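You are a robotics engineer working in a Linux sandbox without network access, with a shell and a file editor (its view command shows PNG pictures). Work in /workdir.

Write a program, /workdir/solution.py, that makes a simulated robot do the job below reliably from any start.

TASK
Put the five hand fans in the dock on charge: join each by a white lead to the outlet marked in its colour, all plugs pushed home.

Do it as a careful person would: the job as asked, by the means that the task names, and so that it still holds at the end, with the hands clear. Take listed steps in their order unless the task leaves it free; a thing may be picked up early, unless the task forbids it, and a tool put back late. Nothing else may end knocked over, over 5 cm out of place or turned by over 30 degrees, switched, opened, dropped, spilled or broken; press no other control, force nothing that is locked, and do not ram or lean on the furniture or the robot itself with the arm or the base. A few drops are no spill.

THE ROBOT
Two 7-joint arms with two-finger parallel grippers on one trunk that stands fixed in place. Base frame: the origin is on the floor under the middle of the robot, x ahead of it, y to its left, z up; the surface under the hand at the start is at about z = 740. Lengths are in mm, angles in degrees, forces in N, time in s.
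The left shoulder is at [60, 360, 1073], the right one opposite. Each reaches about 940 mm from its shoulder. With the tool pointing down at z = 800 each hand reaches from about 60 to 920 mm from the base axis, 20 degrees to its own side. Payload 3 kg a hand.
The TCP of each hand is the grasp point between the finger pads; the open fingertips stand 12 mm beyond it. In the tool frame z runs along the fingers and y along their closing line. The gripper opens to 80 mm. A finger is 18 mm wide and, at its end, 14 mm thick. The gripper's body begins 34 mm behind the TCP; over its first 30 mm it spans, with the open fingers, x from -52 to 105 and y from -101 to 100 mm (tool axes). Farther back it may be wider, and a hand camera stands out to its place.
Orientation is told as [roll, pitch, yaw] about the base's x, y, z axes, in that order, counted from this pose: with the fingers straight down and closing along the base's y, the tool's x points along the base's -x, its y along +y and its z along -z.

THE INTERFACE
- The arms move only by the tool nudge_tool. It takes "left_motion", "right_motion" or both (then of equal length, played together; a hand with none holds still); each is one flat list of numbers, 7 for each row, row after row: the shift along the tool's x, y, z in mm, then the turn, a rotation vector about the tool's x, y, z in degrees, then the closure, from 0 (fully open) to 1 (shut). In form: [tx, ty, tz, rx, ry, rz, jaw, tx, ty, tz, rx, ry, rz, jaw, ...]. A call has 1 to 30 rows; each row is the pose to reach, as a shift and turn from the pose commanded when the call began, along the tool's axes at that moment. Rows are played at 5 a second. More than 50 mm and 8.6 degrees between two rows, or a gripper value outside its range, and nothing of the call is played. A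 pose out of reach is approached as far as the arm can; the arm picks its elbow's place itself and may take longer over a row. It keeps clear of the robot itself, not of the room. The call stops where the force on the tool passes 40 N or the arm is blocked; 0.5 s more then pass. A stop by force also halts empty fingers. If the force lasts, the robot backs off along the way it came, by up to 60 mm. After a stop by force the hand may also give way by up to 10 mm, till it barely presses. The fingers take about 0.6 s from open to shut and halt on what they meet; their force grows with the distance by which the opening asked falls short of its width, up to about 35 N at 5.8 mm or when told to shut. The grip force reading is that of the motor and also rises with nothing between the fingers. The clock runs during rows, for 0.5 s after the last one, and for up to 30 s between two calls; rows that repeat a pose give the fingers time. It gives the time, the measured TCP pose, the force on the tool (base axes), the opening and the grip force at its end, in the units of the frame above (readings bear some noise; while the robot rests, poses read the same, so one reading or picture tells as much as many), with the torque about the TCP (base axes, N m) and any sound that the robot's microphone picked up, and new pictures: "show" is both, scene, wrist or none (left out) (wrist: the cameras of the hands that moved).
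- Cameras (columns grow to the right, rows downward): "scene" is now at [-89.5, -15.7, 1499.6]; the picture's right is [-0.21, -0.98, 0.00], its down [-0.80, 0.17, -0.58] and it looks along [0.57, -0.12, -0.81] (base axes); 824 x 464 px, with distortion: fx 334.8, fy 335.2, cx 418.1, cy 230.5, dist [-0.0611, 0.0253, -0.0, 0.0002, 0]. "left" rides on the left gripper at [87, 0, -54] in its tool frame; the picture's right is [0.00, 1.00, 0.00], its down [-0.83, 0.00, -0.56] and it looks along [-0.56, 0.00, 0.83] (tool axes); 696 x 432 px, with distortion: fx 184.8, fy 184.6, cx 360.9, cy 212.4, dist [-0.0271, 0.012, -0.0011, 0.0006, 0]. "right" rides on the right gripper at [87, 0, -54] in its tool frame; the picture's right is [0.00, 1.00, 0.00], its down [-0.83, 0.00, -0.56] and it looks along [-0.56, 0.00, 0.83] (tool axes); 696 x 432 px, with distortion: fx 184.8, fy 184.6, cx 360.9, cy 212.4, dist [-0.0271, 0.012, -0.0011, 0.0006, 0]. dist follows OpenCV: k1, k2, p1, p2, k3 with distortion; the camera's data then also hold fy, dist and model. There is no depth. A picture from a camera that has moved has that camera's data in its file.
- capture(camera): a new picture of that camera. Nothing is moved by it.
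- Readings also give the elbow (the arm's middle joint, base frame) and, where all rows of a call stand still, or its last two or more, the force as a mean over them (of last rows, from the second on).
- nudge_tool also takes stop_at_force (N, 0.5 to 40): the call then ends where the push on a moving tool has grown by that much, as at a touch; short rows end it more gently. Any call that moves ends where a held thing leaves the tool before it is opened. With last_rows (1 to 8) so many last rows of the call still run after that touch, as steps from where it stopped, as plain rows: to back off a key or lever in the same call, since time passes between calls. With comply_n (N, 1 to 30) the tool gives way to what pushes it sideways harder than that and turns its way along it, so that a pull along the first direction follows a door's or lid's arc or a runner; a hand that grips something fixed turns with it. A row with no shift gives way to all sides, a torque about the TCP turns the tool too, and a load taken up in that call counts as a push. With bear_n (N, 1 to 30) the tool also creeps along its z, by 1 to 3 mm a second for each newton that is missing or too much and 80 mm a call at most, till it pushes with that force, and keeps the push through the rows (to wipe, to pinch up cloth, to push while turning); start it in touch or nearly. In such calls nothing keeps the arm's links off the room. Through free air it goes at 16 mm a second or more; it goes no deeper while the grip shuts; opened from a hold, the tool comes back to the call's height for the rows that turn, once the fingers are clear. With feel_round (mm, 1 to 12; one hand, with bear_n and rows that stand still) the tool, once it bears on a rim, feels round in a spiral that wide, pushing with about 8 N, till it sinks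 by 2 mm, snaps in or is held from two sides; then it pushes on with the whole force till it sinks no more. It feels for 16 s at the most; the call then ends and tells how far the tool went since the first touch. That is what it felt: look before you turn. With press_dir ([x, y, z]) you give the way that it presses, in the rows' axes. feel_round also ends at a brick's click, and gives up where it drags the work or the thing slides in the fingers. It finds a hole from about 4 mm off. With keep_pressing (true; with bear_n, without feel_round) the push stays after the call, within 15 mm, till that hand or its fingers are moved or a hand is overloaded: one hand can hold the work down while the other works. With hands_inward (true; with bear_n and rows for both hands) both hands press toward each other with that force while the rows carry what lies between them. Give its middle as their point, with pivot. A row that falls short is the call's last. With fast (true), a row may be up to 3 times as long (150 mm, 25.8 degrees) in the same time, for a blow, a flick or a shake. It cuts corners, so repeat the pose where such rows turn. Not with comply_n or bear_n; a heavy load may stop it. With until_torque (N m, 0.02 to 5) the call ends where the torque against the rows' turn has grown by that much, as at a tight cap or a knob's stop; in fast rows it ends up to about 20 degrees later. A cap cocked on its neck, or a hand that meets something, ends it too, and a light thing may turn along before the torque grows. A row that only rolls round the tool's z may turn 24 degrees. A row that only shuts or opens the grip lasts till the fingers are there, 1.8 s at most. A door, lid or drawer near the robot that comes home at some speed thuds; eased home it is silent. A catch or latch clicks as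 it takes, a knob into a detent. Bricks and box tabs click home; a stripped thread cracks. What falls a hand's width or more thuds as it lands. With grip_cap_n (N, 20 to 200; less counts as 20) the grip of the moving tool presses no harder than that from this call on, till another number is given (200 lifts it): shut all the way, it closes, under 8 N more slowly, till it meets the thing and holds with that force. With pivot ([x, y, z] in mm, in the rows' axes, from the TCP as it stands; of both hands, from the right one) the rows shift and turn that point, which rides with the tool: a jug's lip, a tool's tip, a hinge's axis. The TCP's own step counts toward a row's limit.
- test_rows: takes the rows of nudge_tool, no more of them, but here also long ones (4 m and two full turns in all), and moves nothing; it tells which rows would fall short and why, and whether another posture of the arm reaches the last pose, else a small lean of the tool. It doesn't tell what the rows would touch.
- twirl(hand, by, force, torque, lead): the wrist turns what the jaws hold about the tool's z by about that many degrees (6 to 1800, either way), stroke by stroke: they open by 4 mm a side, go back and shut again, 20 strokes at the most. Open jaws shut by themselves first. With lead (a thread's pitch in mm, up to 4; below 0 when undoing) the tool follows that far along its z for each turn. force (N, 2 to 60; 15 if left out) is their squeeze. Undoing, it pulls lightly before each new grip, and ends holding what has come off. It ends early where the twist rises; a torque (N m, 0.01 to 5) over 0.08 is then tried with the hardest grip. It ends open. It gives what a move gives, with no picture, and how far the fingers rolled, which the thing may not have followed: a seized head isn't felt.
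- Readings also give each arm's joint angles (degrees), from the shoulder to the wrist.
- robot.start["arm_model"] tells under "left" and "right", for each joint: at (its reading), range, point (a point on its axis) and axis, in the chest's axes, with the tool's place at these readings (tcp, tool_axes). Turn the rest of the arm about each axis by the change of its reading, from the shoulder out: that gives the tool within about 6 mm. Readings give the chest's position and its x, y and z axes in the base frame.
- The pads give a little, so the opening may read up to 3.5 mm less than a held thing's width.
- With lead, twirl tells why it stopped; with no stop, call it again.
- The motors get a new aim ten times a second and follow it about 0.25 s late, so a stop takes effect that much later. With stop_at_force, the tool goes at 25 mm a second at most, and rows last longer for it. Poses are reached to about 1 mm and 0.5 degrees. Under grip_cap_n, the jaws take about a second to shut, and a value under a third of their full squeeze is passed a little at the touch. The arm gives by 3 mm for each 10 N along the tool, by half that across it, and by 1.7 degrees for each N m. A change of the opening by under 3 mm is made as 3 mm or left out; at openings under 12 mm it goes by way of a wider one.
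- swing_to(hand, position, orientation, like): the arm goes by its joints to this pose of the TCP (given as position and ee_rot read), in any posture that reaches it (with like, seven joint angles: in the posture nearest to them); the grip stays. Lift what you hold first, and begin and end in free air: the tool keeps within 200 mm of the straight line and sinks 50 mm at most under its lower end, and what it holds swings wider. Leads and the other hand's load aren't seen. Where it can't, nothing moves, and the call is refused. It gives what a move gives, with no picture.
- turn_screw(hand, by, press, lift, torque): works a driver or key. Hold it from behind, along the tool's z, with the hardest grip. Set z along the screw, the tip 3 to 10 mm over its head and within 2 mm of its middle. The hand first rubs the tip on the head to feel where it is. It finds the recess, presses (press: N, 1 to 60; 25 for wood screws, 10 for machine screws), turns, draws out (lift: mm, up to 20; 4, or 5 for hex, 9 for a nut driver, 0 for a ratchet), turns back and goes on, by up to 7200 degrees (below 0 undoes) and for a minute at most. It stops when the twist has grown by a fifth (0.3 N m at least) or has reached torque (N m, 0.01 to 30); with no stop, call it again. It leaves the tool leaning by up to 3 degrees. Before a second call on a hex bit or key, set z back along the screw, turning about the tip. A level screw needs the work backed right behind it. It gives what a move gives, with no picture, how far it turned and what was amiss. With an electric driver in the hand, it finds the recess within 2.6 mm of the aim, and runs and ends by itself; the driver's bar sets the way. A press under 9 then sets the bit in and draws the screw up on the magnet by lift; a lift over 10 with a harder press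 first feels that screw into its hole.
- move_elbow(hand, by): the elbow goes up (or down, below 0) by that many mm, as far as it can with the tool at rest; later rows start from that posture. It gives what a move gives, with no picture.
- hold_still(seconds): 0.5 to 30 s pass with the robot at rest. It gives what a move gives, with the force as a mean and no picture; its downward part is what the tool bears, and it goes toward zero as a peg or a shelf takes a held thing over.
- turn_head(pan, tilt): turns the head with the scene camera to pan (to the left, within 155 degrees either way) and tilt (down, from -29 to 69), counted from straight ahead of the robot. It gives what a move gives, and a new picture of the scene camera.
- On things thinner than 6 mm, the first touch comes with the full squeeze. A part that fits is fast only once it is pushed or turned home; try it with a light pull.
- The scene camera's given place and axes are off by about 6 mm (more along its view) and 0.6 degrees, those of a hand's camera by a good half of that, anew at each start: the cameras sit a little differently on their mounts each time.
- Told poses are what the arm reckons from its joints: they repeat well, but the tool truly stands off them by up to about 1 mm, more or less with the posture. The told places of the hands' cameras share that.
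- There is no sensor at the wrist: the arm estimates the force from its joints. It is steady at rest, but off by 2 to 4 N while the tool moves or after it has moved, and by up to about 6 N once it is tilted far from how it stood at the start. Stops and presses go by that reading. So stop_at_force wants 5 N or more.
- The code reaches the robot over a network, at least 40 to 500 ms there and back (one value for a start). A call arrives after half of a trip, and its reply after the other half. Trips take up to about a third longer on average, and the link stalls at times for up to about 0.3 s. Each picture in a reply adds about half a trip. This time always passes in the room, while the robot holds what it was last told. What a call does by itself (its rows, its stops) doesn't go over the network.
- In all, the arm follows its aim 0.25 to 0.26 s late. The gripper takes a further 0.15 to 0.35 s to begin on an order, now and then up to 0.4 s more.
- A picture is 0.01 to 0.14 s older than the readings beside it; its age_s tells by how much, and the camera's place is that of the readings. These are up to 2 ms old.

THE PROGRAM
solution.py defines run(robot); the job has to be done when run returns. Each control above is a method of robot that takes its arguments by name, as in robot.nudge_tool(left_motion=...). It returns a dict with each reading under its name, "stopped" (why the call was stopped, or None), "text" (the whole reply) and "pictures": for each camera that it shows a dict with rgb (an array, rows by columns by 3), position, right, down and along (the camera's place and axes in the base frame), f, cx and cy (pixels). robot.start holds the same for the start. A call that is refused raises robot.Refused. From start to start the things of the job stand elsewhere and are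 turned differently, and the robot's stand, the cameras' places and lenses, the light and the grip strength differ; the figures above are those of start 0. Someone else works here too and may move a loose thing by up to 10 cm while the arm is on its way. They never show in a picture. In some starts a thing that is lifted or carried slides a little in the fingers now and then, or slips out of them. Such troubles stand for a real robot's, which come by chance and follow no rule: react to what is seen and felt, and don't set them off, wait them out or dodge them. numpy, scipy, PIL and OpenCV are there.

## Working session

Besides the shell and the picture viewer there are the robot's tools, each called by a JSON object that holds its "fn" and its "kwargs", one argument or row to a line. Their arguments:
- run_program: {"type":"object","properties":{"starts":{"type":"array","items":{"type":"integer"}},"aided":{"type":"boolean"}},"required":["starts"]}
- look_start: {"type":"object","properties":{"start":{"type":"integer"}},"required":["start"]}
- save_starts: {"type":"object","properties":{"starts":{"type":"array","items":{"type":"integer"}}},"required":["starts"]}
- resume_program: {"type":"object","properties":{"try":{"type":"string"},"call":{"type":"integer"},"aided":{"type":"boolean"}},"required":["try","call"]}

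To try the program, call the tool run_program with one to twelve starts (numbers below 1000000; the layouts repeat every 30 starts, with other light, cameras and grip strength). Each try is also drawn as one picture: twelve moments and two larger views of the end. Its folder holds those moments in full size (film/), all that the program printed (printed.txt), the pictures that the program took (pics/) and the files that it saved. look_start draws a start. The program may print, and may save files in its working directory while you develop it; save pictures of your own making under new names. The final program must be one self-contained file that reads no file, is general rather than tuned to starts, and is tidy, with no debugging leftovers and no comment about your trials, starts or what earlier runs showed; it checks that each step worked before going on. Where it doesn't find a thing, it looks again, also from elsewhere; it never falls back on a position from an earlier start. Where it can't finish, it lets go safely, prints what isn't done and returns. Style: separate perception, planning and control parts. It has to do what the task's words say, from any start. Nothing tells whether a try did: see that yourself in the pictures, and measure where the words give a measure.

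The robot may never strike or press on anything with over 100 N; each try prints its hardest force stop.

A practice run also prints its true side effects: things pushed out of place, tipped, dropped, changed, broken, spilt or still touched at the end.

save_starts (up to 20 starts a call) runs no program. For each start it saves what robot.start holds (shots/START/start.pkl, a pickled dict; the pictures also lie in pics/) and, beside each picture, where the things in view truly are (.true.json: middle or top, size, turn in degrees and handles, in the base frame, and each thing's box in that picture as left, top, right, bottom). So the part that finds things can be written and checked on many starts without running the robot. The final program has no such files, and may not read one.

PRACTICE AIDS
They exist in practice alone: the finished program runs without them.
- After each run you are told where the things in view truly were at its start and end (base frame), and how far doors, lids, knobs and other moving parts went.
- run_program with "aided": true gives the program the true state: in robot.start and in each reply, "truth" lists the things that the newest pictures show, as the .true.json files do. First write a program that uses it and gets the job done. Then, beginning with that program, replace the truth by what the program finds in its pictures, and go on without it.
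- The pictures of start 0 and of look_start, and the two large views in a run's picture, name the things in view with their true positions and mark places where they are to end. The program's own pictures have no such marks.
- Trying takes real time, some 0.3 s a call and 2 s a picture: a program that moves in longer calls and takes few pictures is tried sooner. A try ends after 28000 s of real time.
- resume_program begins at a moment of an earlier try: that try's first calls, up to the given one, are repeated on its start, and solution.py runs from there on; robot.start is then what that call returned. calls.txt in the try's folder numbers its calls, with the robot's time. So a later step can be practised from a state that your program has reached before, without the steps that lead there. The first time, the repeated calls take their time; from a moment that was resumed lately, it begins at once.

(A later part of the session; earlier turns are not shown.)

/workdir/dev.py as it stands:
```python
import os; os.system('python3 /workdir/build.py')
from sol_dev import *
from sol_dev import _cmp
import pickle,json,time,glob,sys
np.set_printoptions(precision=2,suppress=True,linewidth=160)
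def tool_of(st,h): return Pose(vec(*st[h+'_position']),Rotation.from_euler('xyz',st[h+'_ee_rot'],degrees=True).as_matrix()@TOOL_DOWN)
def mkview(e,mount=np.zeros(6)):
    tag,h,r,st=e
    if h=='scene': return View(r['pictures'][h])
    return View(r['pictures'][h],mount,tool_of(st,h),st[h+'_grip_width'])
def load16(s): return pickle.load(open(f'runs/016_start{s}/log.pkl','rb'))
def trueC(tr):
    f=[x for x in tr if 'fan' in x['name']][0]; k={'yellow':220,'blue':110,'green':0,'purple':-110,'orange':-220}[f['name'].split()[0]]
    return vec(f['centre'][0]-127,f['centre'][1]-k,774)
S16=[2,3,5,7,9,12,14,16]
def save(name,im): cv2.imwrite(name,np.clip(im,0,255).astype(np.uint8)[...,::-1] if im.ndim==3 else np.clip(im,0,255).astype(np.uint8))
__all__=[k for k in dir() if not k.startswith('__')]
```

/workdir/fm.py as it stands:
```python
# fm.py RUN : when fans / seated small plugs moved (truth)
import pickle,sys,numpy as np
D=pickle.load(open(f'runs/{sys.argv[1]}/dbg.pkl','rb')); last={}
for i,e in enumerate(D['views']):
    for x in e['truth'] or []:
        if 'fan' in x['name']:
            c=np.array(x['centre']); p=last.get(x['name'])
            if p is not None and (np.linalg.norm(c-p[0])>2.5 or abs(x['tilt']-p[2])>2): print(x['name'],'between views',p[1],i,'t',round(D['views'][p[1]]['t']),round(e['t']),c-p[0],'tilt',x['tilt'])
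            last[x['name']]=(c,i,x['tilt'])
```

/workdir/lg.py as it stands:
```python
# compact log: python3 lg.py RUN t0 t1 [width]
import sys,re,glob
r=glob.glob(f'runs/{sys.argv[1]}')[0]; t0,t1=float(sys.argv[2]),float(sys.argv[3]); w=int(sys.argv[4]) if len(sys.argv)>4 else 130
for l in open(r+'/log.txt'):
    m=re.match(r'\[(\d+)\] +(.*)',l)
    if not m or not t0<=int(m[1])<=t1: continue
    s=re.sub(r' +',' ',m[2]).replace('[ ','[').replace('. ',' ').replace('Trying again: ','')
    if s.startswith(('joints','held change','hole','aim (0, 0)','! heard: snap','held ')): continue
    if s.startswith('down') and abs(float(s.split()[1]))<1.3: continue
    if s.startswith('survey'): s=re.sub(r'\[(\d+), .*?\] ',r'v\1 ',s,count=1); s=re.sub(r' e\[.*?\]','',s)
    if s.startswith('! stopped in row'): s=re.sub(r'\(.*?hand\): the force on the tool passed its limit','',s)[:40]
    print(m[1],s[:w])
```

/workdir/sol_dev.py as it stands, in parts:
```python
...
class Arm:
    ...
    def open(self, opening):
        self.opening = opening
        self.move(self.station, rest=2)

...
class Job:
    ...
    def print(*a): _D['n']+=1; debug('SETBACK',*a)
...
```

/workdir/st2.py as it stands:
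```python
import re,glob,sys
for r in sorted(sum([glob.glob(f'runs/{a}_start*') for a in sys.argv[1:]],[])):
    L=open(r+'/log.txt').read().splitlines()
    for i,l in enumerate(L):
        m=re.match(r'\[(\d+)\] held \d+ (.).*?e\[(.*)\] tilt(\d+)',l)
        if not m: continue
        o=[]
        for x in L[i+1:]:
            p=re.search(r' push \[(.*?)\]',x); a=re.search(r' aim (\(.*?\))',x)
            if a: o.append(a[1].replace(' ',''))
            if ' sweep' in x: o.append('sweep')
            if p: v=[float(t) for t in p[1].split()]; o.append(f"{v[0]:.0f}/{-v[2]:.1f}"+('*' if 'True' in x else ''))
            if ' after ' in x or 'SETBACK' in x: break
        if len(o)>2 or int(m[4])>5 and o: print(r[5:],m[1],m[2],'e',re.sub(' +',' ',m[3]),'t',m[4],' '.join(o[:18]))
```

```bash
cd /workdir; cp -r src src_045; python3 st2.py 045; for s in 16 8 17 20; do python3 fm.py 045_start$s; done; grep "FAN\|SETB\|spread\|haul\|carry\|scrape\|transfer\|caged\|no regr\|grip\|stopped" runs/045_start17/log.txt | cut -c1-125 | head -150
```

```text
045_start16 229 s e 0.2 0. 0.1 t 1 (0,0,0) 0/0.5 (-1.6,0,0) 1/0.4 (1.6,0,0) 0/7.5*
045_start16 605 s e -0.6 0. 0.1 t 0 (0,0,0) 0/0.7 (-1.6,0,0) 1/1.3 (1.6,0,0) 2/5.1
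045_start16 930 l e 0.6 1.3 1.  t 5 (0,0,0) 0/1.1 (-1.6,0,0) 0/0.9 (1.6,0,0) 0/10.2*
045_start17 425 s e 0.9 0.3 1.3 t 9 (0,0,0) 0/-0.7 (-1.6,0,0) -0/-0.3 (1.6,0,0) 0/-0.3 (-3.0,0,-3) 0/0.7 (0,1.3,0) 0/0.8 (0,-1.3,0) 0/1.9 (3.2,0,0) 0/2.3 1/5.3 1/11.3
045_start17 1290 s e 0.3 0.1 2.3 t 8 (0,0,0) -0/6.7*
045_start17 2636 s e 0.5 0.4 1.5 t 4 (0,0,0) 0/0.4 (-1.6,0,0) 0/0.2 (1.6,0,0) -0/6.9*
045_start8 730 s e -0.1 0.4 0.1 t 1 (0,0,0) -0/0.5 (-1.6,0,0) 0/7.5*
045_start8 864 l e -0.1 0.6 2.3 t 8 (0,0,0) -1/2.4 -1/8.9*
[80] FAN 2 -170.0
[102] carry small 0.0 [339.   43.6 753. ] [-94.8   0.    0. ] [276.3 174.9 743.5] -90.0
[119] grip 12.2
[130] caged 24 None
[152] carry small 0.0 [278.  166.5 753. ] [-63.9   0.    0. ] [276.4 204.9 743.5] -60.0
[172] grip 12.2
[181] caged 31 s[278. 203. 744.] h118 r0 p0 s0.86 e[ 0.5 -0.   0.5] tilt90
[186] grip 12.2
[186] transfer 0 4 [-130.   -10.1  -34. ]
[240] SETBACK Trying again: the large plug isn't in sight.
[264] carry large 0.0 [316.5  24.  758.5] [-7.9  0.   0. ] [276.2 114.9 744.3] -0.0
[284] grip 8.6
[296] caged 45 None
[337] grip 16.2
[337] transfer 0 6 [-130.  -20.  -34.]
[364] FAN 1 -170.0
[401] grip 12.2
[401] transfer 0 4 [-130.   142.9  -34. ]
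[489] SETBACK Trying again: the small plug didn't go into its hole.
[509] spread large 1.5 [-21.2   0.    0. ] [89.9  0.   0. ] [308.3 249.4 744.3] [ 307.8 -115.6  745. ]
[526] grip 16.2
[566] carry small 0.0 [319.  242.6 754.6] [-159.9    0.     0. ] [286.3 294.4 744.3] -90.0
[581] stopped out of reach [ 0.4 -0.8 -1.1]
[581] SETBACK Trying again: the left arm didn't get through.
[604] carry small 0.0 [319.4 241.8 755. ] [-161.5    0.     0. ] [286.3 294.4 744.3] -90.0
[626] grip 6.5
[638] caged 81 s[289. 293. 748.] h68 r90 p-0 s0.65 e[1.5 1.4 0.1] tilt100
[661] spread large 0.0 [87.3  0.   0. ] [-90.1   0.    0. ] [338.1 129.3 744.3] [338.6 494.3 745. ]
[679] grip 16.2
[727] carry small 1.5 [334.8 114.4 755. ] [44.  0.  0.] [276.    9.4 744.3] 90.0
[744] grip 6.5
[754] caged 96 s[276.  14. 744.] h-106 r0 p0 s0.47 e[-2.7  0.2  5.7] tilt102
[760] grip 6.8
[760] SETBACK Trying again: the fingers didn't shut cleanly on the small plug.
[783] carry small 0.0 [274.   17.4 754.7] [77.3  0.   0. ] [275.9 -50.1 743.5] 105.0
[802] grip 6.8
[812] caged 104 s[276. -42. 744.] h-96 r0 p0 s0.65 e[-0.2 -0.3  4. ] tilt99
[816] caged 105 s[279. -36. 744.] h-105 r0 p0 s0.62 e[-0.6  0.1  3. ] tilt98
[838] spread large 2.7 [ 75.2 -15.    0. ] [ 89.9 -15.    0. ] [ 337.2 -395.2  743.5] [337.9 -30.2 744.3]
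[866] grip 15.8
[914] carry small 0.0 [ 339.2 -406.2  754.2] [-119.2    0.     0. ] [ 275.7 -140.1  743.5] -45.0
[937] grip 6.8
[940] stopped out of reach [ 1.  -0.8  0.8]
[940] SETBACK Trying again: the right arm didn't get through.
[974] carry small 0.0 [ 339.9 -406.5  754.2] [61.6  0.   0. ] [ 275.8 -110.1  743.5] -15.0
[987] stopped out of reach [-0.4  0.9 -0.1]
[987] SETBACK Trying again: the right arm didn't get through.
[1009] spread large 0.0 [-102.    0.    0.] [89.9  0.   0. ] [317.9 -50.2 743.5] [ 317.2 -415.2  744.3]
[1028] grip 16.2
[1097] grip 13.7
[1097] SETBACK Trying again: the fingers didn't shut cleanly on the small plug.
[1118] carry small 0.0 [314.4 -46.4 756.4] [-97.   0.   0.] [345.9 -35.7 744.3] -105.0
[1138] grip 11.9
[1147] caged 147 s[346. -35. 745.] h73 r0 p0 s0.62 e[0.4 0.1 3.2] tilt100
[1151] grip 13.3
[1151] SETBACK Trying again: the fingers didn't shut cleanly on the small plug.
[1172] carry small 0.0 [348.5 -37.5 755.8] [-109.4    0.     0. ] [345.9 -65.7 744.3] -105.0
[1193] grip 13.7
[1202] caged 155 s[345. -64. 745.] h73 r0 p0 s0.58 e[0.7 0.4 4.2] tilt101
[1206] grip 6.8
[1206] SETBACK Trying again: the fingers didn't shut cleanly on the small plug.
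[1209] FAN 3 -170.0
[1227] carry small 6.0 [ 358.4 -158.8  754.9] [-92.8 -15.    0. ] [ 285.8 -125.1  743.5] -60.0
[1244] grip 11.9
[1255] caged 162 s[ 291. -131.  744.] h130 r0 p0 s0.82 e[0.7 0.1 2. ] tilt81
[1259] caged 163 s[ 290. -136.  744.] h140 r0 p0 s0.77 e[ 0.8 -0.4  2. ] tilt81
[1264] grip 12.2
[1264] transfer 0 4 [-130. -113.  -34.]
[1322] carry large 0.75 [ 324.8 -104.   759.9] [6.4 0.  0. ] [286.1  39.9 744.3] -105.0
[1340] grip 8.3
[1355] caged 172 l[286.  38. 749.] h113 r90 p-0 s0.73 e[ 0.7 -0.7  0.1] tilt90
[1375] carry large 0.0 [286.5  37.6 755.5] [-66.9   0.    0. ] [ 285.7 -170.1  744.3] -0.0
[1394] grip 8.3
[1410] caged 179 l[ 283. -173.  745.] h179 r0 p0 s0.63 e[ 0.2 -0.4  4.2] tilt93
[1415] grip 17.6
[1415] SETBACK Trying again: the fingers didn't shut cleanly on the large plug.
[1454] grip 16.2
[1454] transfer 0 6 [-130.  -57.  -34.]
[1479] FAN 0 -170.0
[1496] carry small 0.0 [294.8 -74.9 755. ] [-37.1   0.    0. ] [276.   24.4 744.3] -15.0
[1511] grip 6.5
[1521] caged 194 s[275.  24. 748.] h161 r90 p-0 s0.77 e[-0.4 -1.6  0.8] tilt90
[1541] carry small 0.0 [275.9  23.9 755. ] [-19.   0.   0.] [276.1 129.4 744.3] -30.0
[1558] grip 6.5
[1569] caged 201 s[276. 126. 748.] h146 r90 p0 s0.83 e[-0.1 -1.6  0.7] tilt90
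[1589] carry small 0.0 [275.5 124.9 755. ] [-34.5   0.    0. ] [276.2 189.4 744.3] -30.0
[1610] grip 6.5
[1618]    ! stopped in row 1 (left hand): the force on the tool passed its limit at 40 N (the readings are from after the sto
[1618] stopped stopped in row 1 (left hand): the force on the tool passed its limit at 40 N (the readings [-0.7  0.1 -1.3]
[1618] SETBACK Trying again: the left arm didn't get through.
[1641] spread small 0.0 [-34.1   0.    0. ] [-180.1    0.     0. ] [338.6 489.3 744.3] [338.1 124.3 745. ]
[1659] grip 6.5
[1706] carry small 0.0 [337.6 486.1 753.7] [-171.5    0.     0. ] [396.6 489.3 744.3] -105.0
[1723] stopped out of reach [-0.3  0.1 -1.5]
[1723] SETBACK Trying again: the left arm didn't get through.
[1746] carry small 0.0 [337.9 486.4 753.7] [-171.6    0.     0. ] [396.6 489.3 744.3] -105.0
[1760] stopped out of reach [ 0.7  0.8 -0.8]
[1760] SETBACK Trying again: the left arm didn't get through.
[1783] spread small 0.0 [-171.4    0.     0. ] [-90.1   0.    0. ] [338.5 459.3 744.3] [338.1  94.3 745. ]
[1797] stopped out of reach [ 0.3 -1.  -0.9]
[1797] SETBACK Trying again: the left arm didn't get through.
[1820] spread small 0.0 [8.6 0.  0. ] [-90.1   0.    0. ] [338.1 129.3 744.3] [338.6 494.3 745. ]
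[1840] grip 12.2
[1885] carry small 1.2 [336.9 126.3 756.1] [ 59.5 -15.    0. ] [276.2  84.9 743.5] 15.0
[1903] grip 12.2
[1914] caged 246 s[275.  83. 744.] h-164 r0 p0 s0.73 e[0.2 0.2 2.5] tilt88
[1917] grip 12.2
[1917] transfer 1 4 [-130.   189.6  -34. ]
[1972] haul 60.0 9.17 [408.  261.8 761.8] 26.24 [335.4 354.3 745. ] -30.0
[1996] grip 2.2
[2044] grip 8.3
[2044] SETBACK Trying again: the fingers didn't shut cleanly on the large plug.
[2081] haul 55.0 5.05 [361.8 309.8 756.8] -2.55 [315.2 234.4 745. ] -45.0
[2094] grip 2.5
[2124] haul 10.0 1.08 [304.7 190.2 753.4] -29.06 [315.5 414.4 745. ] -30.0
[2150] grip 2.5
[2211] grip 16.2
[2211] transfer 0 6 [-130.    58.5  -34. ]
[2242] FAN 4 -170.0
[2263] spread large 0.0 [-81.2   0.    0. ] [-90.1   0.    0. ] [ 307.6 -185.2  743.5] [308.3 179.8 744.3]
[2277] grip 16.2
[2280]    ! heard: thud | stopped in row 11 (right hand): the held thing left the tool; the commanded pose is now the measure
[2280] stopped stopped in row 11 (right hand): the held thing left the tool; the commanded pose is now th [ 0.9 -0.7  0.5]
[2280] SETBACK Trying again: the right arm didn't get through.
[2299] spread large 0.0 [-88.8   0.    0. ] [-90.1   0.    0. ] [ 307.6 -215.2  743.5] [308.3 149.8 744.3]
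[2316] grip 16.2
[2372] grip 12.2
[2372] transfer 0 4 [-130.  -220.3  -34. ]
[2444] grip 16.6
[2444] transfer 0 6 [-130.   -58.5  -34. ]
[2516] FAN 1 -170.0
[2553] haul 10.0 1.6 [388.5 271.9 752.5] -55.11 [325.2 189.4 744.3] 75.0
[2566] grip 2.2
[2614] grip 12.2
[2614] transfer 0 4 [-130.   142.9  -34. ]
[2681] haul 15.0 1.13 [366.  202.8 756.7] -6.39 [295.1 129.4 745. ] 90.0
[2702] grip 2.2
[2748] grip 16.2
[2748] transfer 0 6 [-130.   87.  -34.]
```

```bash
cd /workdir; python3 lg.py 045_start17 420 492 150 | tail -32; python3 lg.py 045_start16 600 640 150; cat d9.py; grep " survey" runs/045_start17/log.txt | cut -c1-60 | sed -n 6,26p
```

```text
428 aim (0, 0, 0)
434 push [0.5 -0.6 0.7] [1.3 -1.2 1.3] False 12.2
435 aim (-1.6, 0, 0)
440 push [-0.5 0.1 0.3] [-1.1 0 1.4] False 11.9
441 aim (1.6, 0, 0)
446 push [0.1 0 0.3] [-0.9 -0.5 2.7] False 11.9
447 aim (-3.0, 0, -3)
453 push [0.1 -0.7 -0.7] [-0.1 -0.9 4.1] False 11.9
454 aim (0, 1.3, 0)
459 push [0.4 -0.5 -0.8] [0.2 -1 -0.2] False 11.9
460 aim (0, -1.3, 0)
466 push [0.1 -0.2 -1.9] [-0.5 -2.2 2 ] False 11.9
467 aim (3.2, 0, 0)
472 push [0.4 -1.2 -2.3] [0.6 0.2 4.6] False 11.9
472 lean -5
477 push [0.7 -0.1 -5.3] [-0.8 -1.2 2.2] False 11.9
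477 lean -10
481 push [0.8 0.2 -11.3] [7.7 -1.1 23.4] False 12.2
483 seen depth 11.53
489 after 62
489 SETBACK the small plug didn't go into its hole.
600 scene 11 [-36 -105 250.] [-43 -191 -30.] 90
609 aim (0, 0, 0)
615 push [0.2 0.6 -0.7] [-0.1 -0.6 3.4] False 12.0
616 aim (-1.6, 0, 0)
622 push [0.8 -0 -1.3] [-0.6 -2.3 1.9] False 12.0
623 aim (1.6, 0, 0)
630 push [2.5 -0 -5.1] [-1.9 -1.6 1.3] False 12.0
630 lean 4
634 push [1.4 -1 -6.8] [-1.3 -0.8 0.8] True 12.0
639 after 73
# d9.py RUN k1 k2.. : rectified survey pictures side by side
from vv import *
D=load(sys.argv[1]); ims=[]
y0,y1=(float(a) for a in sys.argv[2].split(','))
for k in map(int,sys.argv[3:]):
    e=D['surveys'][k]; d=e['dock']; dock=Dock(Pose(d[0],d[1]),d[2],d[3],d[4]); vs=[view_of(D,i) for i in e['views']]
    g=plane_grid(dock.frame,np.arange(170,-200,-1.),np.arange(y1,y0,-1.),-31); im=np.zeros(g.shape,np.float32); best=np.full(g.shape[:2],np.inf)
    for v in vs:
        r=v.camera.p-g; c=np.where(v.sees(g),(r**2).sum(2)/r[...,2],np.inf); b=c<best; best[b]=c[b]; im[b]=v.sample(g)[b]
    im=im.astype(np.uint8); cv2.putText(im,f"{k} t{e['t']:.0f}",(3,16),0,.6,(255,0,0),2); ims.append(im)
c=max(1,int(1300/(y1-y0))); c=min(c,len(ims)); ims+=[ims[0]*0]*(-len(ims)%c); save('v/m.png',np.vstack([np.hstack(ims[i:i+c]) for i in range(0,len(ims),c)]))
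[316] survey 5 [46, 47, 48, 49, 50] 10 plugs; s[346. 407. 74
[384] survey 6 [54, 55, 56, 57, 58] 9 plugs; s[343. 399. 748
[509] survey 7 [63, 64, 65, 66, 67] 7 plugs; 
[566] survey 8 [69, 70, 71, 72, 73] 8 plugs; s[319. 243. 747
[604] survey 9 [74, 75, 76, 77, 78, 79] 8 plugs; s[319. 242.
[661] survey 10 [82, 83, 84, 85, 86, 87] 8 plugs; s[293. 291
[727] survey 11 [89, 90, 91, 92, 93, 94] 8 plugs; s[342. 121
[783] survey 12 [97, 98, 99, 100, 101, 102] 8 plugs; s[274. 
[838] survey 13 [106, 107, 108, 109, 110, 111] 8 plugs; s[27
[914] survey 14 [113, 114, 115, 116, 117, 118] 8 plugs; s[ 3
[974] survey 15 [120, 121, 122, 123, 124, 125] 8 plugs; s[ 3
[1009] survey 16 [126, 127, 128, 129, 130, 131] 8 plugs; s[ 
[1081] survey 17 [133, 134, 135, 136, 137, 138] 7 plugs; l[ 
[1118] survey 18 [140, 141, 142, 143, 144, 145] 7 plugs; s[3
[1172] survey 19 [148, 149, 150, 151, 152, 153] 8 plugs; s[3
[1227] survey 20 [156, 157, 158, 159, 160] 8 plugs; l[ 318. 
[1322] survey 21 [166, 167, 168, 169, 170] 7 plugs; s[296. -
[1375] survey 22 [173, 174, 175, 176, 177] 7 plugs; l[286.  
[1435] survey 23 [180, 181, 182, 183, 184] 7 plugs; s[295. -
[1496] survey 24 [188, 189, 190, 191, 192] 5 plugs; s[295. -
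[1541] survey 25 [195, 196, 197, 198, 199] 6 plugs; s[276.  
```

```bash
cd /workdir; python3 d9.py 045_start17 -480,520 7 8 11 14 17 >/dev/null; python3 - <<'EOF'
import cv2
im=cv2.imread('/workdir/v/m.png'); im=im.reshape(5,370,1000,3)[:,110:].reshape(-1,1000,3); cv2.imwrite('/workdir/v/m.png',im)
EOF
cp v/m.png v/a.png; python3 vv.py 045_start17 2 1 - 61 62
```

```text
(no output)
```

View /workdir/v/a.png

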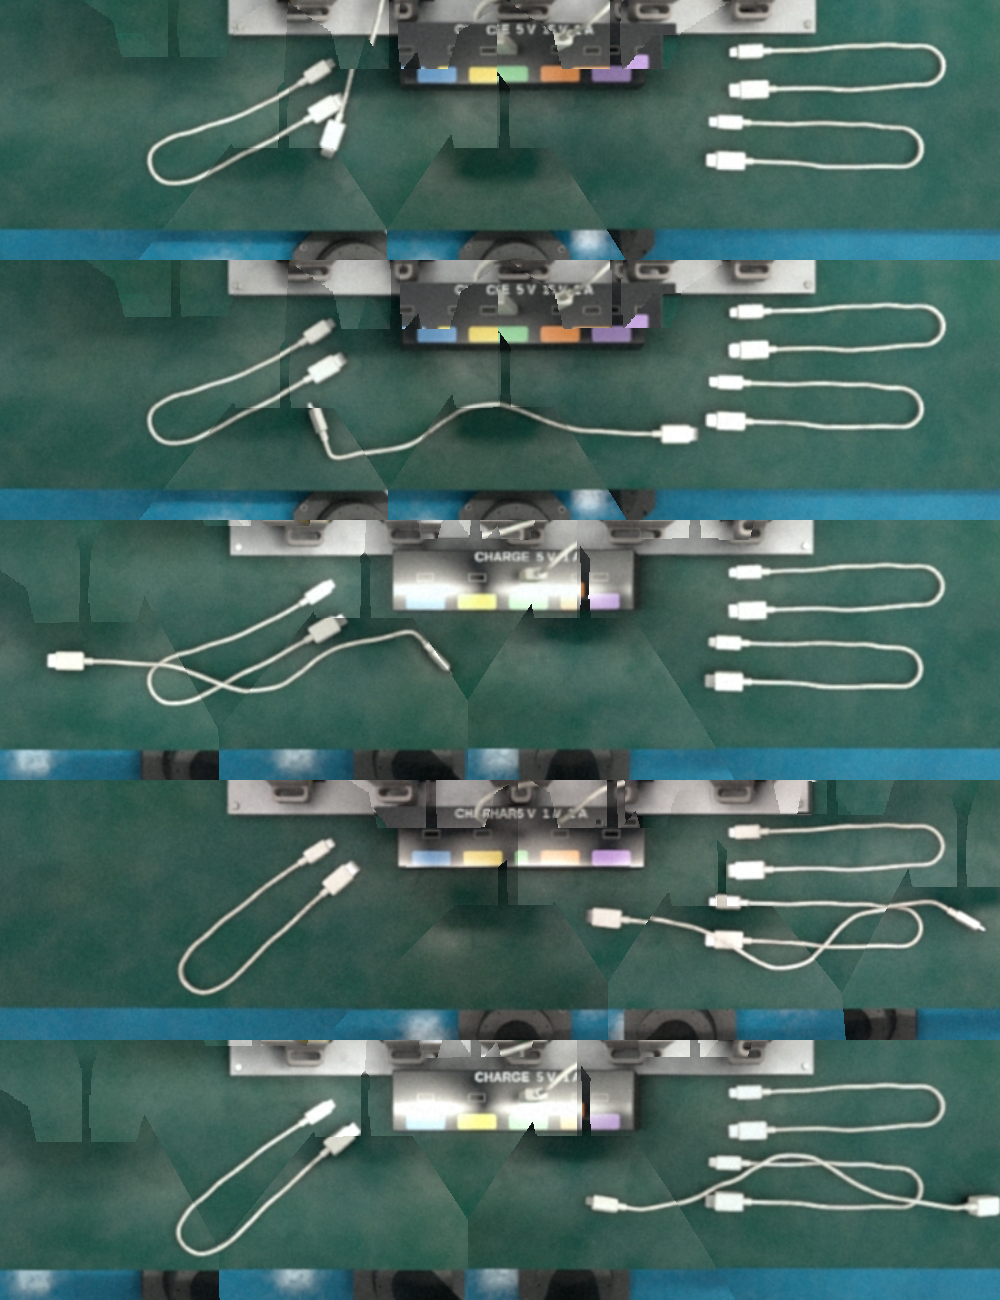

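View /workdir/v/m.png

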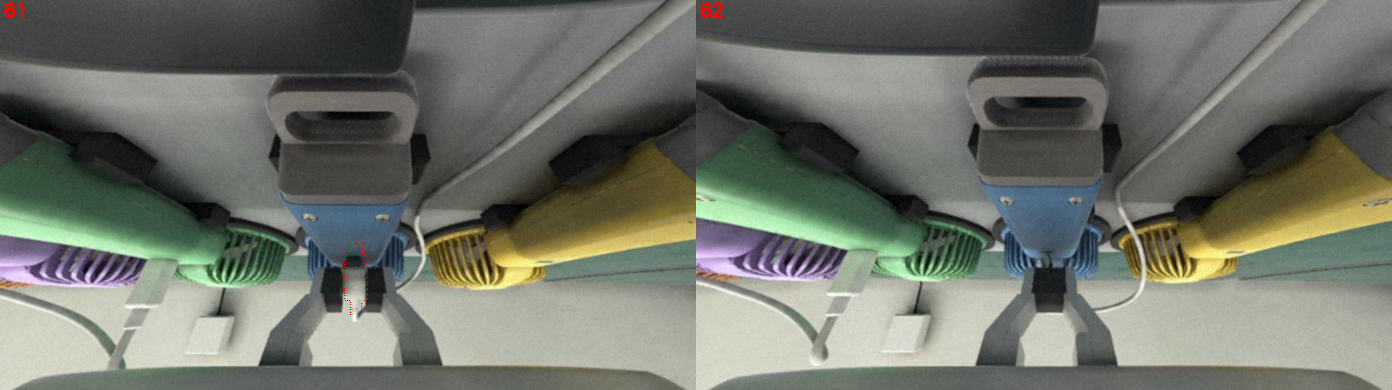

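```bash
cd /workdir; cat > st3.py <<'EOF'
import re,glob,sys,collections
C=collections.Counter()
for r in sorted(sum([glob.glob(f'runs/{a}_start*') for a in sys.argv[1:]],[])):
    L=open(r+'/log.txt').read().splitlines(); last=None
    for i,l in enumerate(L):
        c=re.match(r'\[(\d+)\] (close|caged) \d+ (.).*?e\[(.*)\] tilt(\d+)',l)
        if c: last=c
        m=re.match(r'\[(\d+)\] held \d+ (.).*?e\[(.*)\] tilt(\d+)',l)
        if not m or not last or 'push' in L[i-1]: continue
        o=[]
        for x in L[i+1:]:
            p=re.search(r' push \[(.*?)\]',x); a=re.search(r' aim (\(.*?\))',x)
            if a: o.append(a[1].replace(' ','').replace('.0',''))
            if p: v=[float(t) for t in p[1].split()]; o.append(f"{-v[2]:.1f}"+('*' if 'True' in x else ''))
            if ' after ' in x or 'SETBACK' in x: break
        t=int(last[5]); ok=len(o)>1 and o[1].endswith('*')
        C[(m[2],'dn' if t<86 else 'up' if t>94 else 'lv','hi' if int(m[4])>5 else 'lo',ok)]+=1
        if not ok or abs(t-90)>4 or int(m[4])>5: print(r[5:8],r[14:],m[1],m[2],last[2],'ez',last[4].split()[-1],'t0',t,'| ez',m[3].split()[-1],'t',m[4],' '.join(o[:8]))
print(sorted(C.items()))
EOF
python3 st3.py 039 040 041 045
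```

```text
040 13 334 l caged ez 1.6 t0 95 | ez 0.5 t 3 (0,0,0) 10.9*
040 13 510 l caged ez 1.1 t0 85 | ez 0.2 t 3 (0,0,0) 8.8*
040 8 467 l caged ez 1. t0 83 | ez 1.6 t 8 (0,0,0) 5.2 6.5 8.1*
040 8 1127 s caged ez 1.4 t0 84 | ez 0.7 t 1 (0,0,0) 6.5*
041 10 559 l caged ez 1.1 t0 85 | ez 1.6 t 5 (0,0,0) 8.7*
041 10 785 l caged ez 1.4 t0 84 | ez 1.1 t 6 (0,0,0) 9.3*
041 10 1317 s caged ez 1.2 t0 85 | ez 1. t 2 (0,0,0) 6.7*
041 11 822 s close ez -0.8 t0 90 | ez -0.3 t 1 (0,0,0) 0.3 (-1.4,0,-8) 0.6 (1.5,0,0) 0.5 (3,0,0) 0.6
041 11 2068 s caged ez 1.7 t0 87 | ez 0.9 t 6 (0,0,0) 0.6 (-1.4,0,-8) 6.4*
041 14 363 l caged ez 0.9 t0 84 | ez 0.6 t 5 (0,0,0) 8.3*
041 14 433 s close ez 0.3 t0 90 | ez 0.3 t 2 (0,0,0) 0.1 (-1.4,0,-8) 3.7 3.6 2.8 6.7*
041 14 523 l caged ez 2. t0 84 | ez 1.5 t 4 (0,0,0) 9.1*
041 16 218 s caged ez 0.3 t0 90 | ez 0.2 t 1 (0,0,0) -0.1 (-1.4,0,-8) 3.4 3.2 3.3 3.6 3.2
041 16 664 s close ez -0.2 t0 90 | ez 0.5 t 2 (0,0,0) 0.5 (-1.4,0,-8) 2.7 5.3 11.1
041 16 1254 s caged ez 5.2 t0 63 | ez 6.1 t 24 (0,0,0) 1.0 (-1.4,0,-8) 4.0 4.3 7.4*
041 16 1746 s close ez -0.2 t0 90 | ez -0.2 t 0 (0,0,0) 0.4 (-1.4,0,-8) 3.7 3.8 3.4 7.1*
041 17 155 s caged ez -0. t0 90 | ez 0. t 7 (0,0,0) 0.7 (-1.4,0,-8) 3.2 7.8 15.6
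041 17 907 s close ez -0.7 t0 90 | ez 1.1 t 5 (0,0,0) -0.3 (-1.4,0,-8) 1.0 (1.5,0,0) 0.9 (3,0,0) 3.0
041 17 1788 s close ez -0.7 t0 90 | ez 0.6 t 3 (0,0,0) 0.2 (-1.4,0,-8) 0.1 (1.5,0,0) 6.5*
041 17 2378 s close ez 1.2 t0 90 | ez 6.8 t 1 (0,0,0) 1.9 (-1.4,0,-8) 2.8 3.1 4.4 3.3 7.7
041 17 2674 l close ez -0.7 t0 90 | ez 0.4 t 1 (0,0,0) -1.6 (-1.4,0,-8) -0.7 (1.5,0,0) -1.1 (3,0,0) -0.2
041 17 3141 s close ez -0. t0 90 | ez 0.1 t 3 (0,0,0) -4.5 (0,0,0) -4.1 (0,0,0) -3.6 (0,0,0) -0.3
041 17 3341 s caged ez 2.5 t0 81 | ez 2. t 3 (0,0,0) -0.1 (-1.4,0,-8) 0.8 (1.5,0,0) 0.1 (3,0,0) 0.3
041 19 336 s caged ez 0.8 t0 84 | ez 1.7 t 3 (0,0,0) 6.6*
041 19 607 s caged ez -0.2 t0 90 | ez -0. t 1 (0,0,0) 1.1 (-1.4,0,-8) 3.0 7.0 14.3
041 19 724 s caged ez 2.8 t0 75 | ez 3.3 t 14 (0,0,0) 1.0 (-1.4,0,-8) 7.4*
041 19 948 l caged ez 1.5 t0 85 | ez 1.2 t 3 (0,0,0) 9.6*
041 19 1082 s close ez 0.3 t0 85 | ez 0.3 t 2 (0,0,0) 7.8*
041 19 1334 l caged ez -0.5 t0 90 | ez 1.4 t 7 (0,0,0) 0.8 (-1.4,0,-8) 3.8 9.4 11.9 11.5 15.4
045 16 229 s caged ez 0.2 t0 90 | ez 0.1 t 1 (0,0,0) 0.5 (-1.6,0,0) 0.4 (1.6,0,0) 7.5*
045 16 489 l caged ez 0.9 t0 85 | ez 1.4 t 4 (0,0,0) 9.8*
045 16 605 s close ez -0.3 t0 90 | ez 0.1 t 0 (0,0,0) 0.7 (-1.6,0,0) 1.3 (1.6,0,0) 5.1
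045 16 708 l caged ez 0.9 t0 83 | ez 1.9 t 5 (0,0,0) 9.7*
045 16 930 l caged ez 0.9 t0 95 | ez 1. t 5 (0,0,0) 1.1 (-1.6,0,0) 0.9 (1.6,0,0) 10.2*
045 17 425 s close ez -0.8 t0 90 | ez 1.3 t 9 (0,0,0) -0.7 (-1.6,0,0) -0.3 (1.6,0,0) -0.3 (-3,0,-3) 0.7
045 17 1290 s caged ez 2. t0 81 | ez 2.3 t 8 (0,0,0) 6.7*
045 17 2636 s close ez -0.8 t0 88 | ez 1.5 t 4 (0,0,0) 0.4 (-1.6,0,0) 0.2 (1.6,0,0) 6.9*
045 20 601 l caged ez 1.1 t0 85 | ez 1.6 t 5 (0,0,0) 8.9*
045 8 730 s caged ez 0.7 t0 90 | ez 0.1 t 1 (0,0,0) 0.5 (-1.6,0,0) 7.5*
045 8 864 l caged ez 1.9 t0 82 | ez 2.3 t 8 (0,0,0) 2.4 8.9*
[(('l', 'dn', 'hi', False), 2), (('l', 'dn', 'hi', True), 1), (('l', 'dn', 'lo', True), 8), (('l', 'lv', 'hi', False), 1), (('l', 'lv', 'lo', False), 1), (('l', 'lv', 'lo', True), 45), (('l', 'up', 'lo', False), 1), (('l', 'up', 'lo', True), 1), (('s', 'dn', 'hi', False), 2), (('s', 'dn', 'hi', True), 1), (('s', 'dn', 'lo', False), 1), (('s', 'dn', 'lo', True), 4), (('s', 'lv', 'hi', False), 3), (('s', 'lv', 'lo', False), 14), (('s', 'lv', 'lo', True), 41)]
```

```bash
cd /workdir; grep -h -B2 "stopped out of reach" runs/045_start17/log.txt | cut -c1-220 | head -24; grep -h "SETB" runs/045_start{8,16}/log.txt; grep -c "carry large" runs/045_start*/log.txt; grep -h "transfer . 6" runs/045_start*/log.txt | cut -d' ' -f3 | sort | uniq -c; python3 lg.py 045_start17 216 262 170
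```

```text
[566] carry small 0.0 [319.  242.6 754.6] [-159.9    0.     0. ] [286.3 294.4 744.3] -90.0
[581]    ! left hand out of reach, approached as far as the arm can: row 7 (row 7: the arm would meet the robot's body; short by 16.0 mm and 0.0 degrees)
[581] stopped out of reach [ 0.4 -0.8 -1.1]
--
[937] grip 6.8
[940]    ! right hand out of reach, approached as far as the arm can: row 11 (row 11: joint 7 at its end (1 is at the shoulder); short by 18.0 mm and 8.0 degrees
[940] stopped out of reach [ 1.  -0.8  0.8]
--
[974] carry small 0.0 [ 339.9 -406.5  754.2] [61.6  0.   0. ] [ 275.8 -110.1  743.5] -15.0
[987]    ! right hand out of reach, approached as far as the arm can: row 1 (row 1: the arm would meet the robot's body; short by 17.0 mm and 0.0 degrees)
[987] stopped out of reach [-0.4  0.9 -0.1]
--
[1706] carry small 0.0 [337.6 486.1 753.7] [-171.5    0.     0. ] [396.6 489.3 744.3] -105.0
[1723]    ! left hand out of reach, approached as far as the arm can: row 5 (row 5: the arm would meet the robot's body; short by 9.0 mm and 0.0 degrees)
[1723] stopped out of reach [-0.3  0.1 -1.5]
--
[1746] carry small 0.0 [337.9 486.4 753.7] [-171.6    0.     0. ] [396.6 489.3 744.3] -105.0
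[1760]    ! left hand out of reach, approached as far as the arm can: row 6 (row 6: the arm would meet the robot's body; short by 7.0 mm and 0.0 degrees)
[1760] stopped out of reach [ 0.7  0.8 -0.8]
--
[1783] spread small 0.0 [-171.4    0.     0. ] [-90.1   0.    0. ] [338.5 459.3 744.3] [338.1  94.3 745. ]
[1797]    ! left hand out of reach, approached as far as the arm can: row 6 (row 6: the arm would meet the robot's body; short by 26.0 mm and 0.0 degrees)
[1797] stopped out of reach [ 0.3 -1.  -0.9]
[377] SETBACK Trying again: the left arm didn't get through.
[443] SETBACK Trying again: the left arm didn't get through.
[544] SETBACK Trying again: the hand met something above the table.
runs/045_start16/log.txt:4
runs/045_start17/log.txt:3
runs/045_start20/log.txt:7
runs/045_start8/log.txt:6
     20 0
217 push [-0.3 0.5 -6.2] [-0.3 -0.4 3.5] True 12.2
222 after 33
240 survey 3 v34 9 plugs; l[316 24 749.] h-10 r90 p0 s0.54 tilt70
240 tether [-100 -208.] 0.15
240 tether [-44 200.] 0.24
240 tether [-30 -230.] 0.27
240 tether [-104 -16.] 0.16
240 leads [-98,228 -135,234 d6c] [-61,-208 -99,-207 d4c] [-6,204 -44,200 d16c] [8,-228 -29,-229 d14c] *[- - d60]
240 SETBACK the large plug isn't in sight.
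```

```bash
cd /workdir; python3 lg.py 045_start8 340 480 190 | grep -v "tether\|scene"; python3 lg.py 045_start16 535 545 190 | tail -5
```

```text
346 survey 4 v44 9 plugs; s[379 -293 747.] h-79 r90 p-0 s0.77 FALSE / l[341 221 750.] h173 r90 p0 s0.65 tilt90 / s[371 -248 747.] h101 r90 p-0 s0.48 FALSE
346 lane [16 164.5 -15.5] 0.84
346 leads [4,-165 -33,-172 d12c] [-60,-253 -105,-252 d13c] [1,201 -36,204 d10c] [-39,-333 - d60] *[- -79,180 d52]
346 leaning False 89.93 0.01 0.51
346 carry large 0.0 [384.6 244.7 753.7] [86 0 0.] [278.8 280.8 745 ] 45.0
365 close 49 l[384 245 745.] h-94 r0 p0 s0.85 e[-1.1 -0.3 -1.5] tilt90
372 grip 16.1
377 ! left hand out of reach, approached as far as the arm can: row 10 (row 10: the arm would meet the robot's body; short by 3.0 mm and 0.0 degrees)
377 stopped out of reach [0.2 -0.8 -2.6]
377 SETBACK the left arm didn't get through.
378 ! left hand out of reach, approached as far as the arm can: row 1 (row 1: joint 4 at its end (1 is at the shoulder); short by 18.0 mm and 0.0 degrees)
409 survey 5 v50 9 plugs; s[379 -293 747.] h-79 r90 p-0 s0.75 FALSE / l[341 221 749.] h173 r90 p-0 s0.58 tilt90 / s[371 -247 747.] h104 r90 p-0 s0.47 FALSE
409 lane [16.2 163.9 -15.4] 0.81
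409 leads [4,-166 -33,-172 d14c] [1,202 -36,205 d18c] [-60,-253 -105,-252 d15c] [-39,-333 - d60] *[- -79,180 d65]
409 leaning False 89.97 -0.0 0.49
409 carry large 0.0 [384 246 753.7] [85.6 0 0 ] [288.9 310.7 745 ] 60.0
431 close 55 l[384 246 745.] h-95 r0 p0 s0.82 e[-1.1 0.3 -1.5] tilt90
438 grip 16.1
443 ! left hand out of reach, approached as far as the arm can: row 10 (row 10: joint 4 at its end (1 is at the shoulder); short by 17.0 mm and 0.0 degrees)
443 stopped out of reach [-0.6 -0.5 -0.6]
443 SETBACK the left arm didn't get through.
444 ! left hand out of reach, approached as far as the arm can: row 1 (row 1: joint 4 at its end (1 is at the shoulder); short by 15.0 mm and 0.0 degrees)
479 survey 6 v56 9 plugs; s[381 -297 747.] h103 r90 p-0 s0.76 FALSE / l[341 221 749.] h172 r90 p-0 s0.72 tilt90 / s[373 -254 747.] h101 r90 p-0 s0.49 FALSE
479 lane [16.2 165.4 -15.6] 0.87
479 leads [4,-165 -33,-172 d12c] [-60,-253 -105,-253 d14c] [1,202 -36,206 d27c] [-37,-337 - d60] *[- -79,180 d42]
479 leaning False 89.97 -0.0 0.49
479 carry large 0.0 [383.9 246.7 753.7] [83.8 0 0 ] [318.9 310.6 745 ] 60.0
538 close 65 s[490 -214 744.] h91 r0 p-0 s0.83 e[-0.8 0.3 -0.3] tilt90
543 down 3.15 [-3 -1.8 3.9]
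544 down 2.75 [-3.4 -1.6 5.6]
544 SETBACK the hand met something above the table.
```

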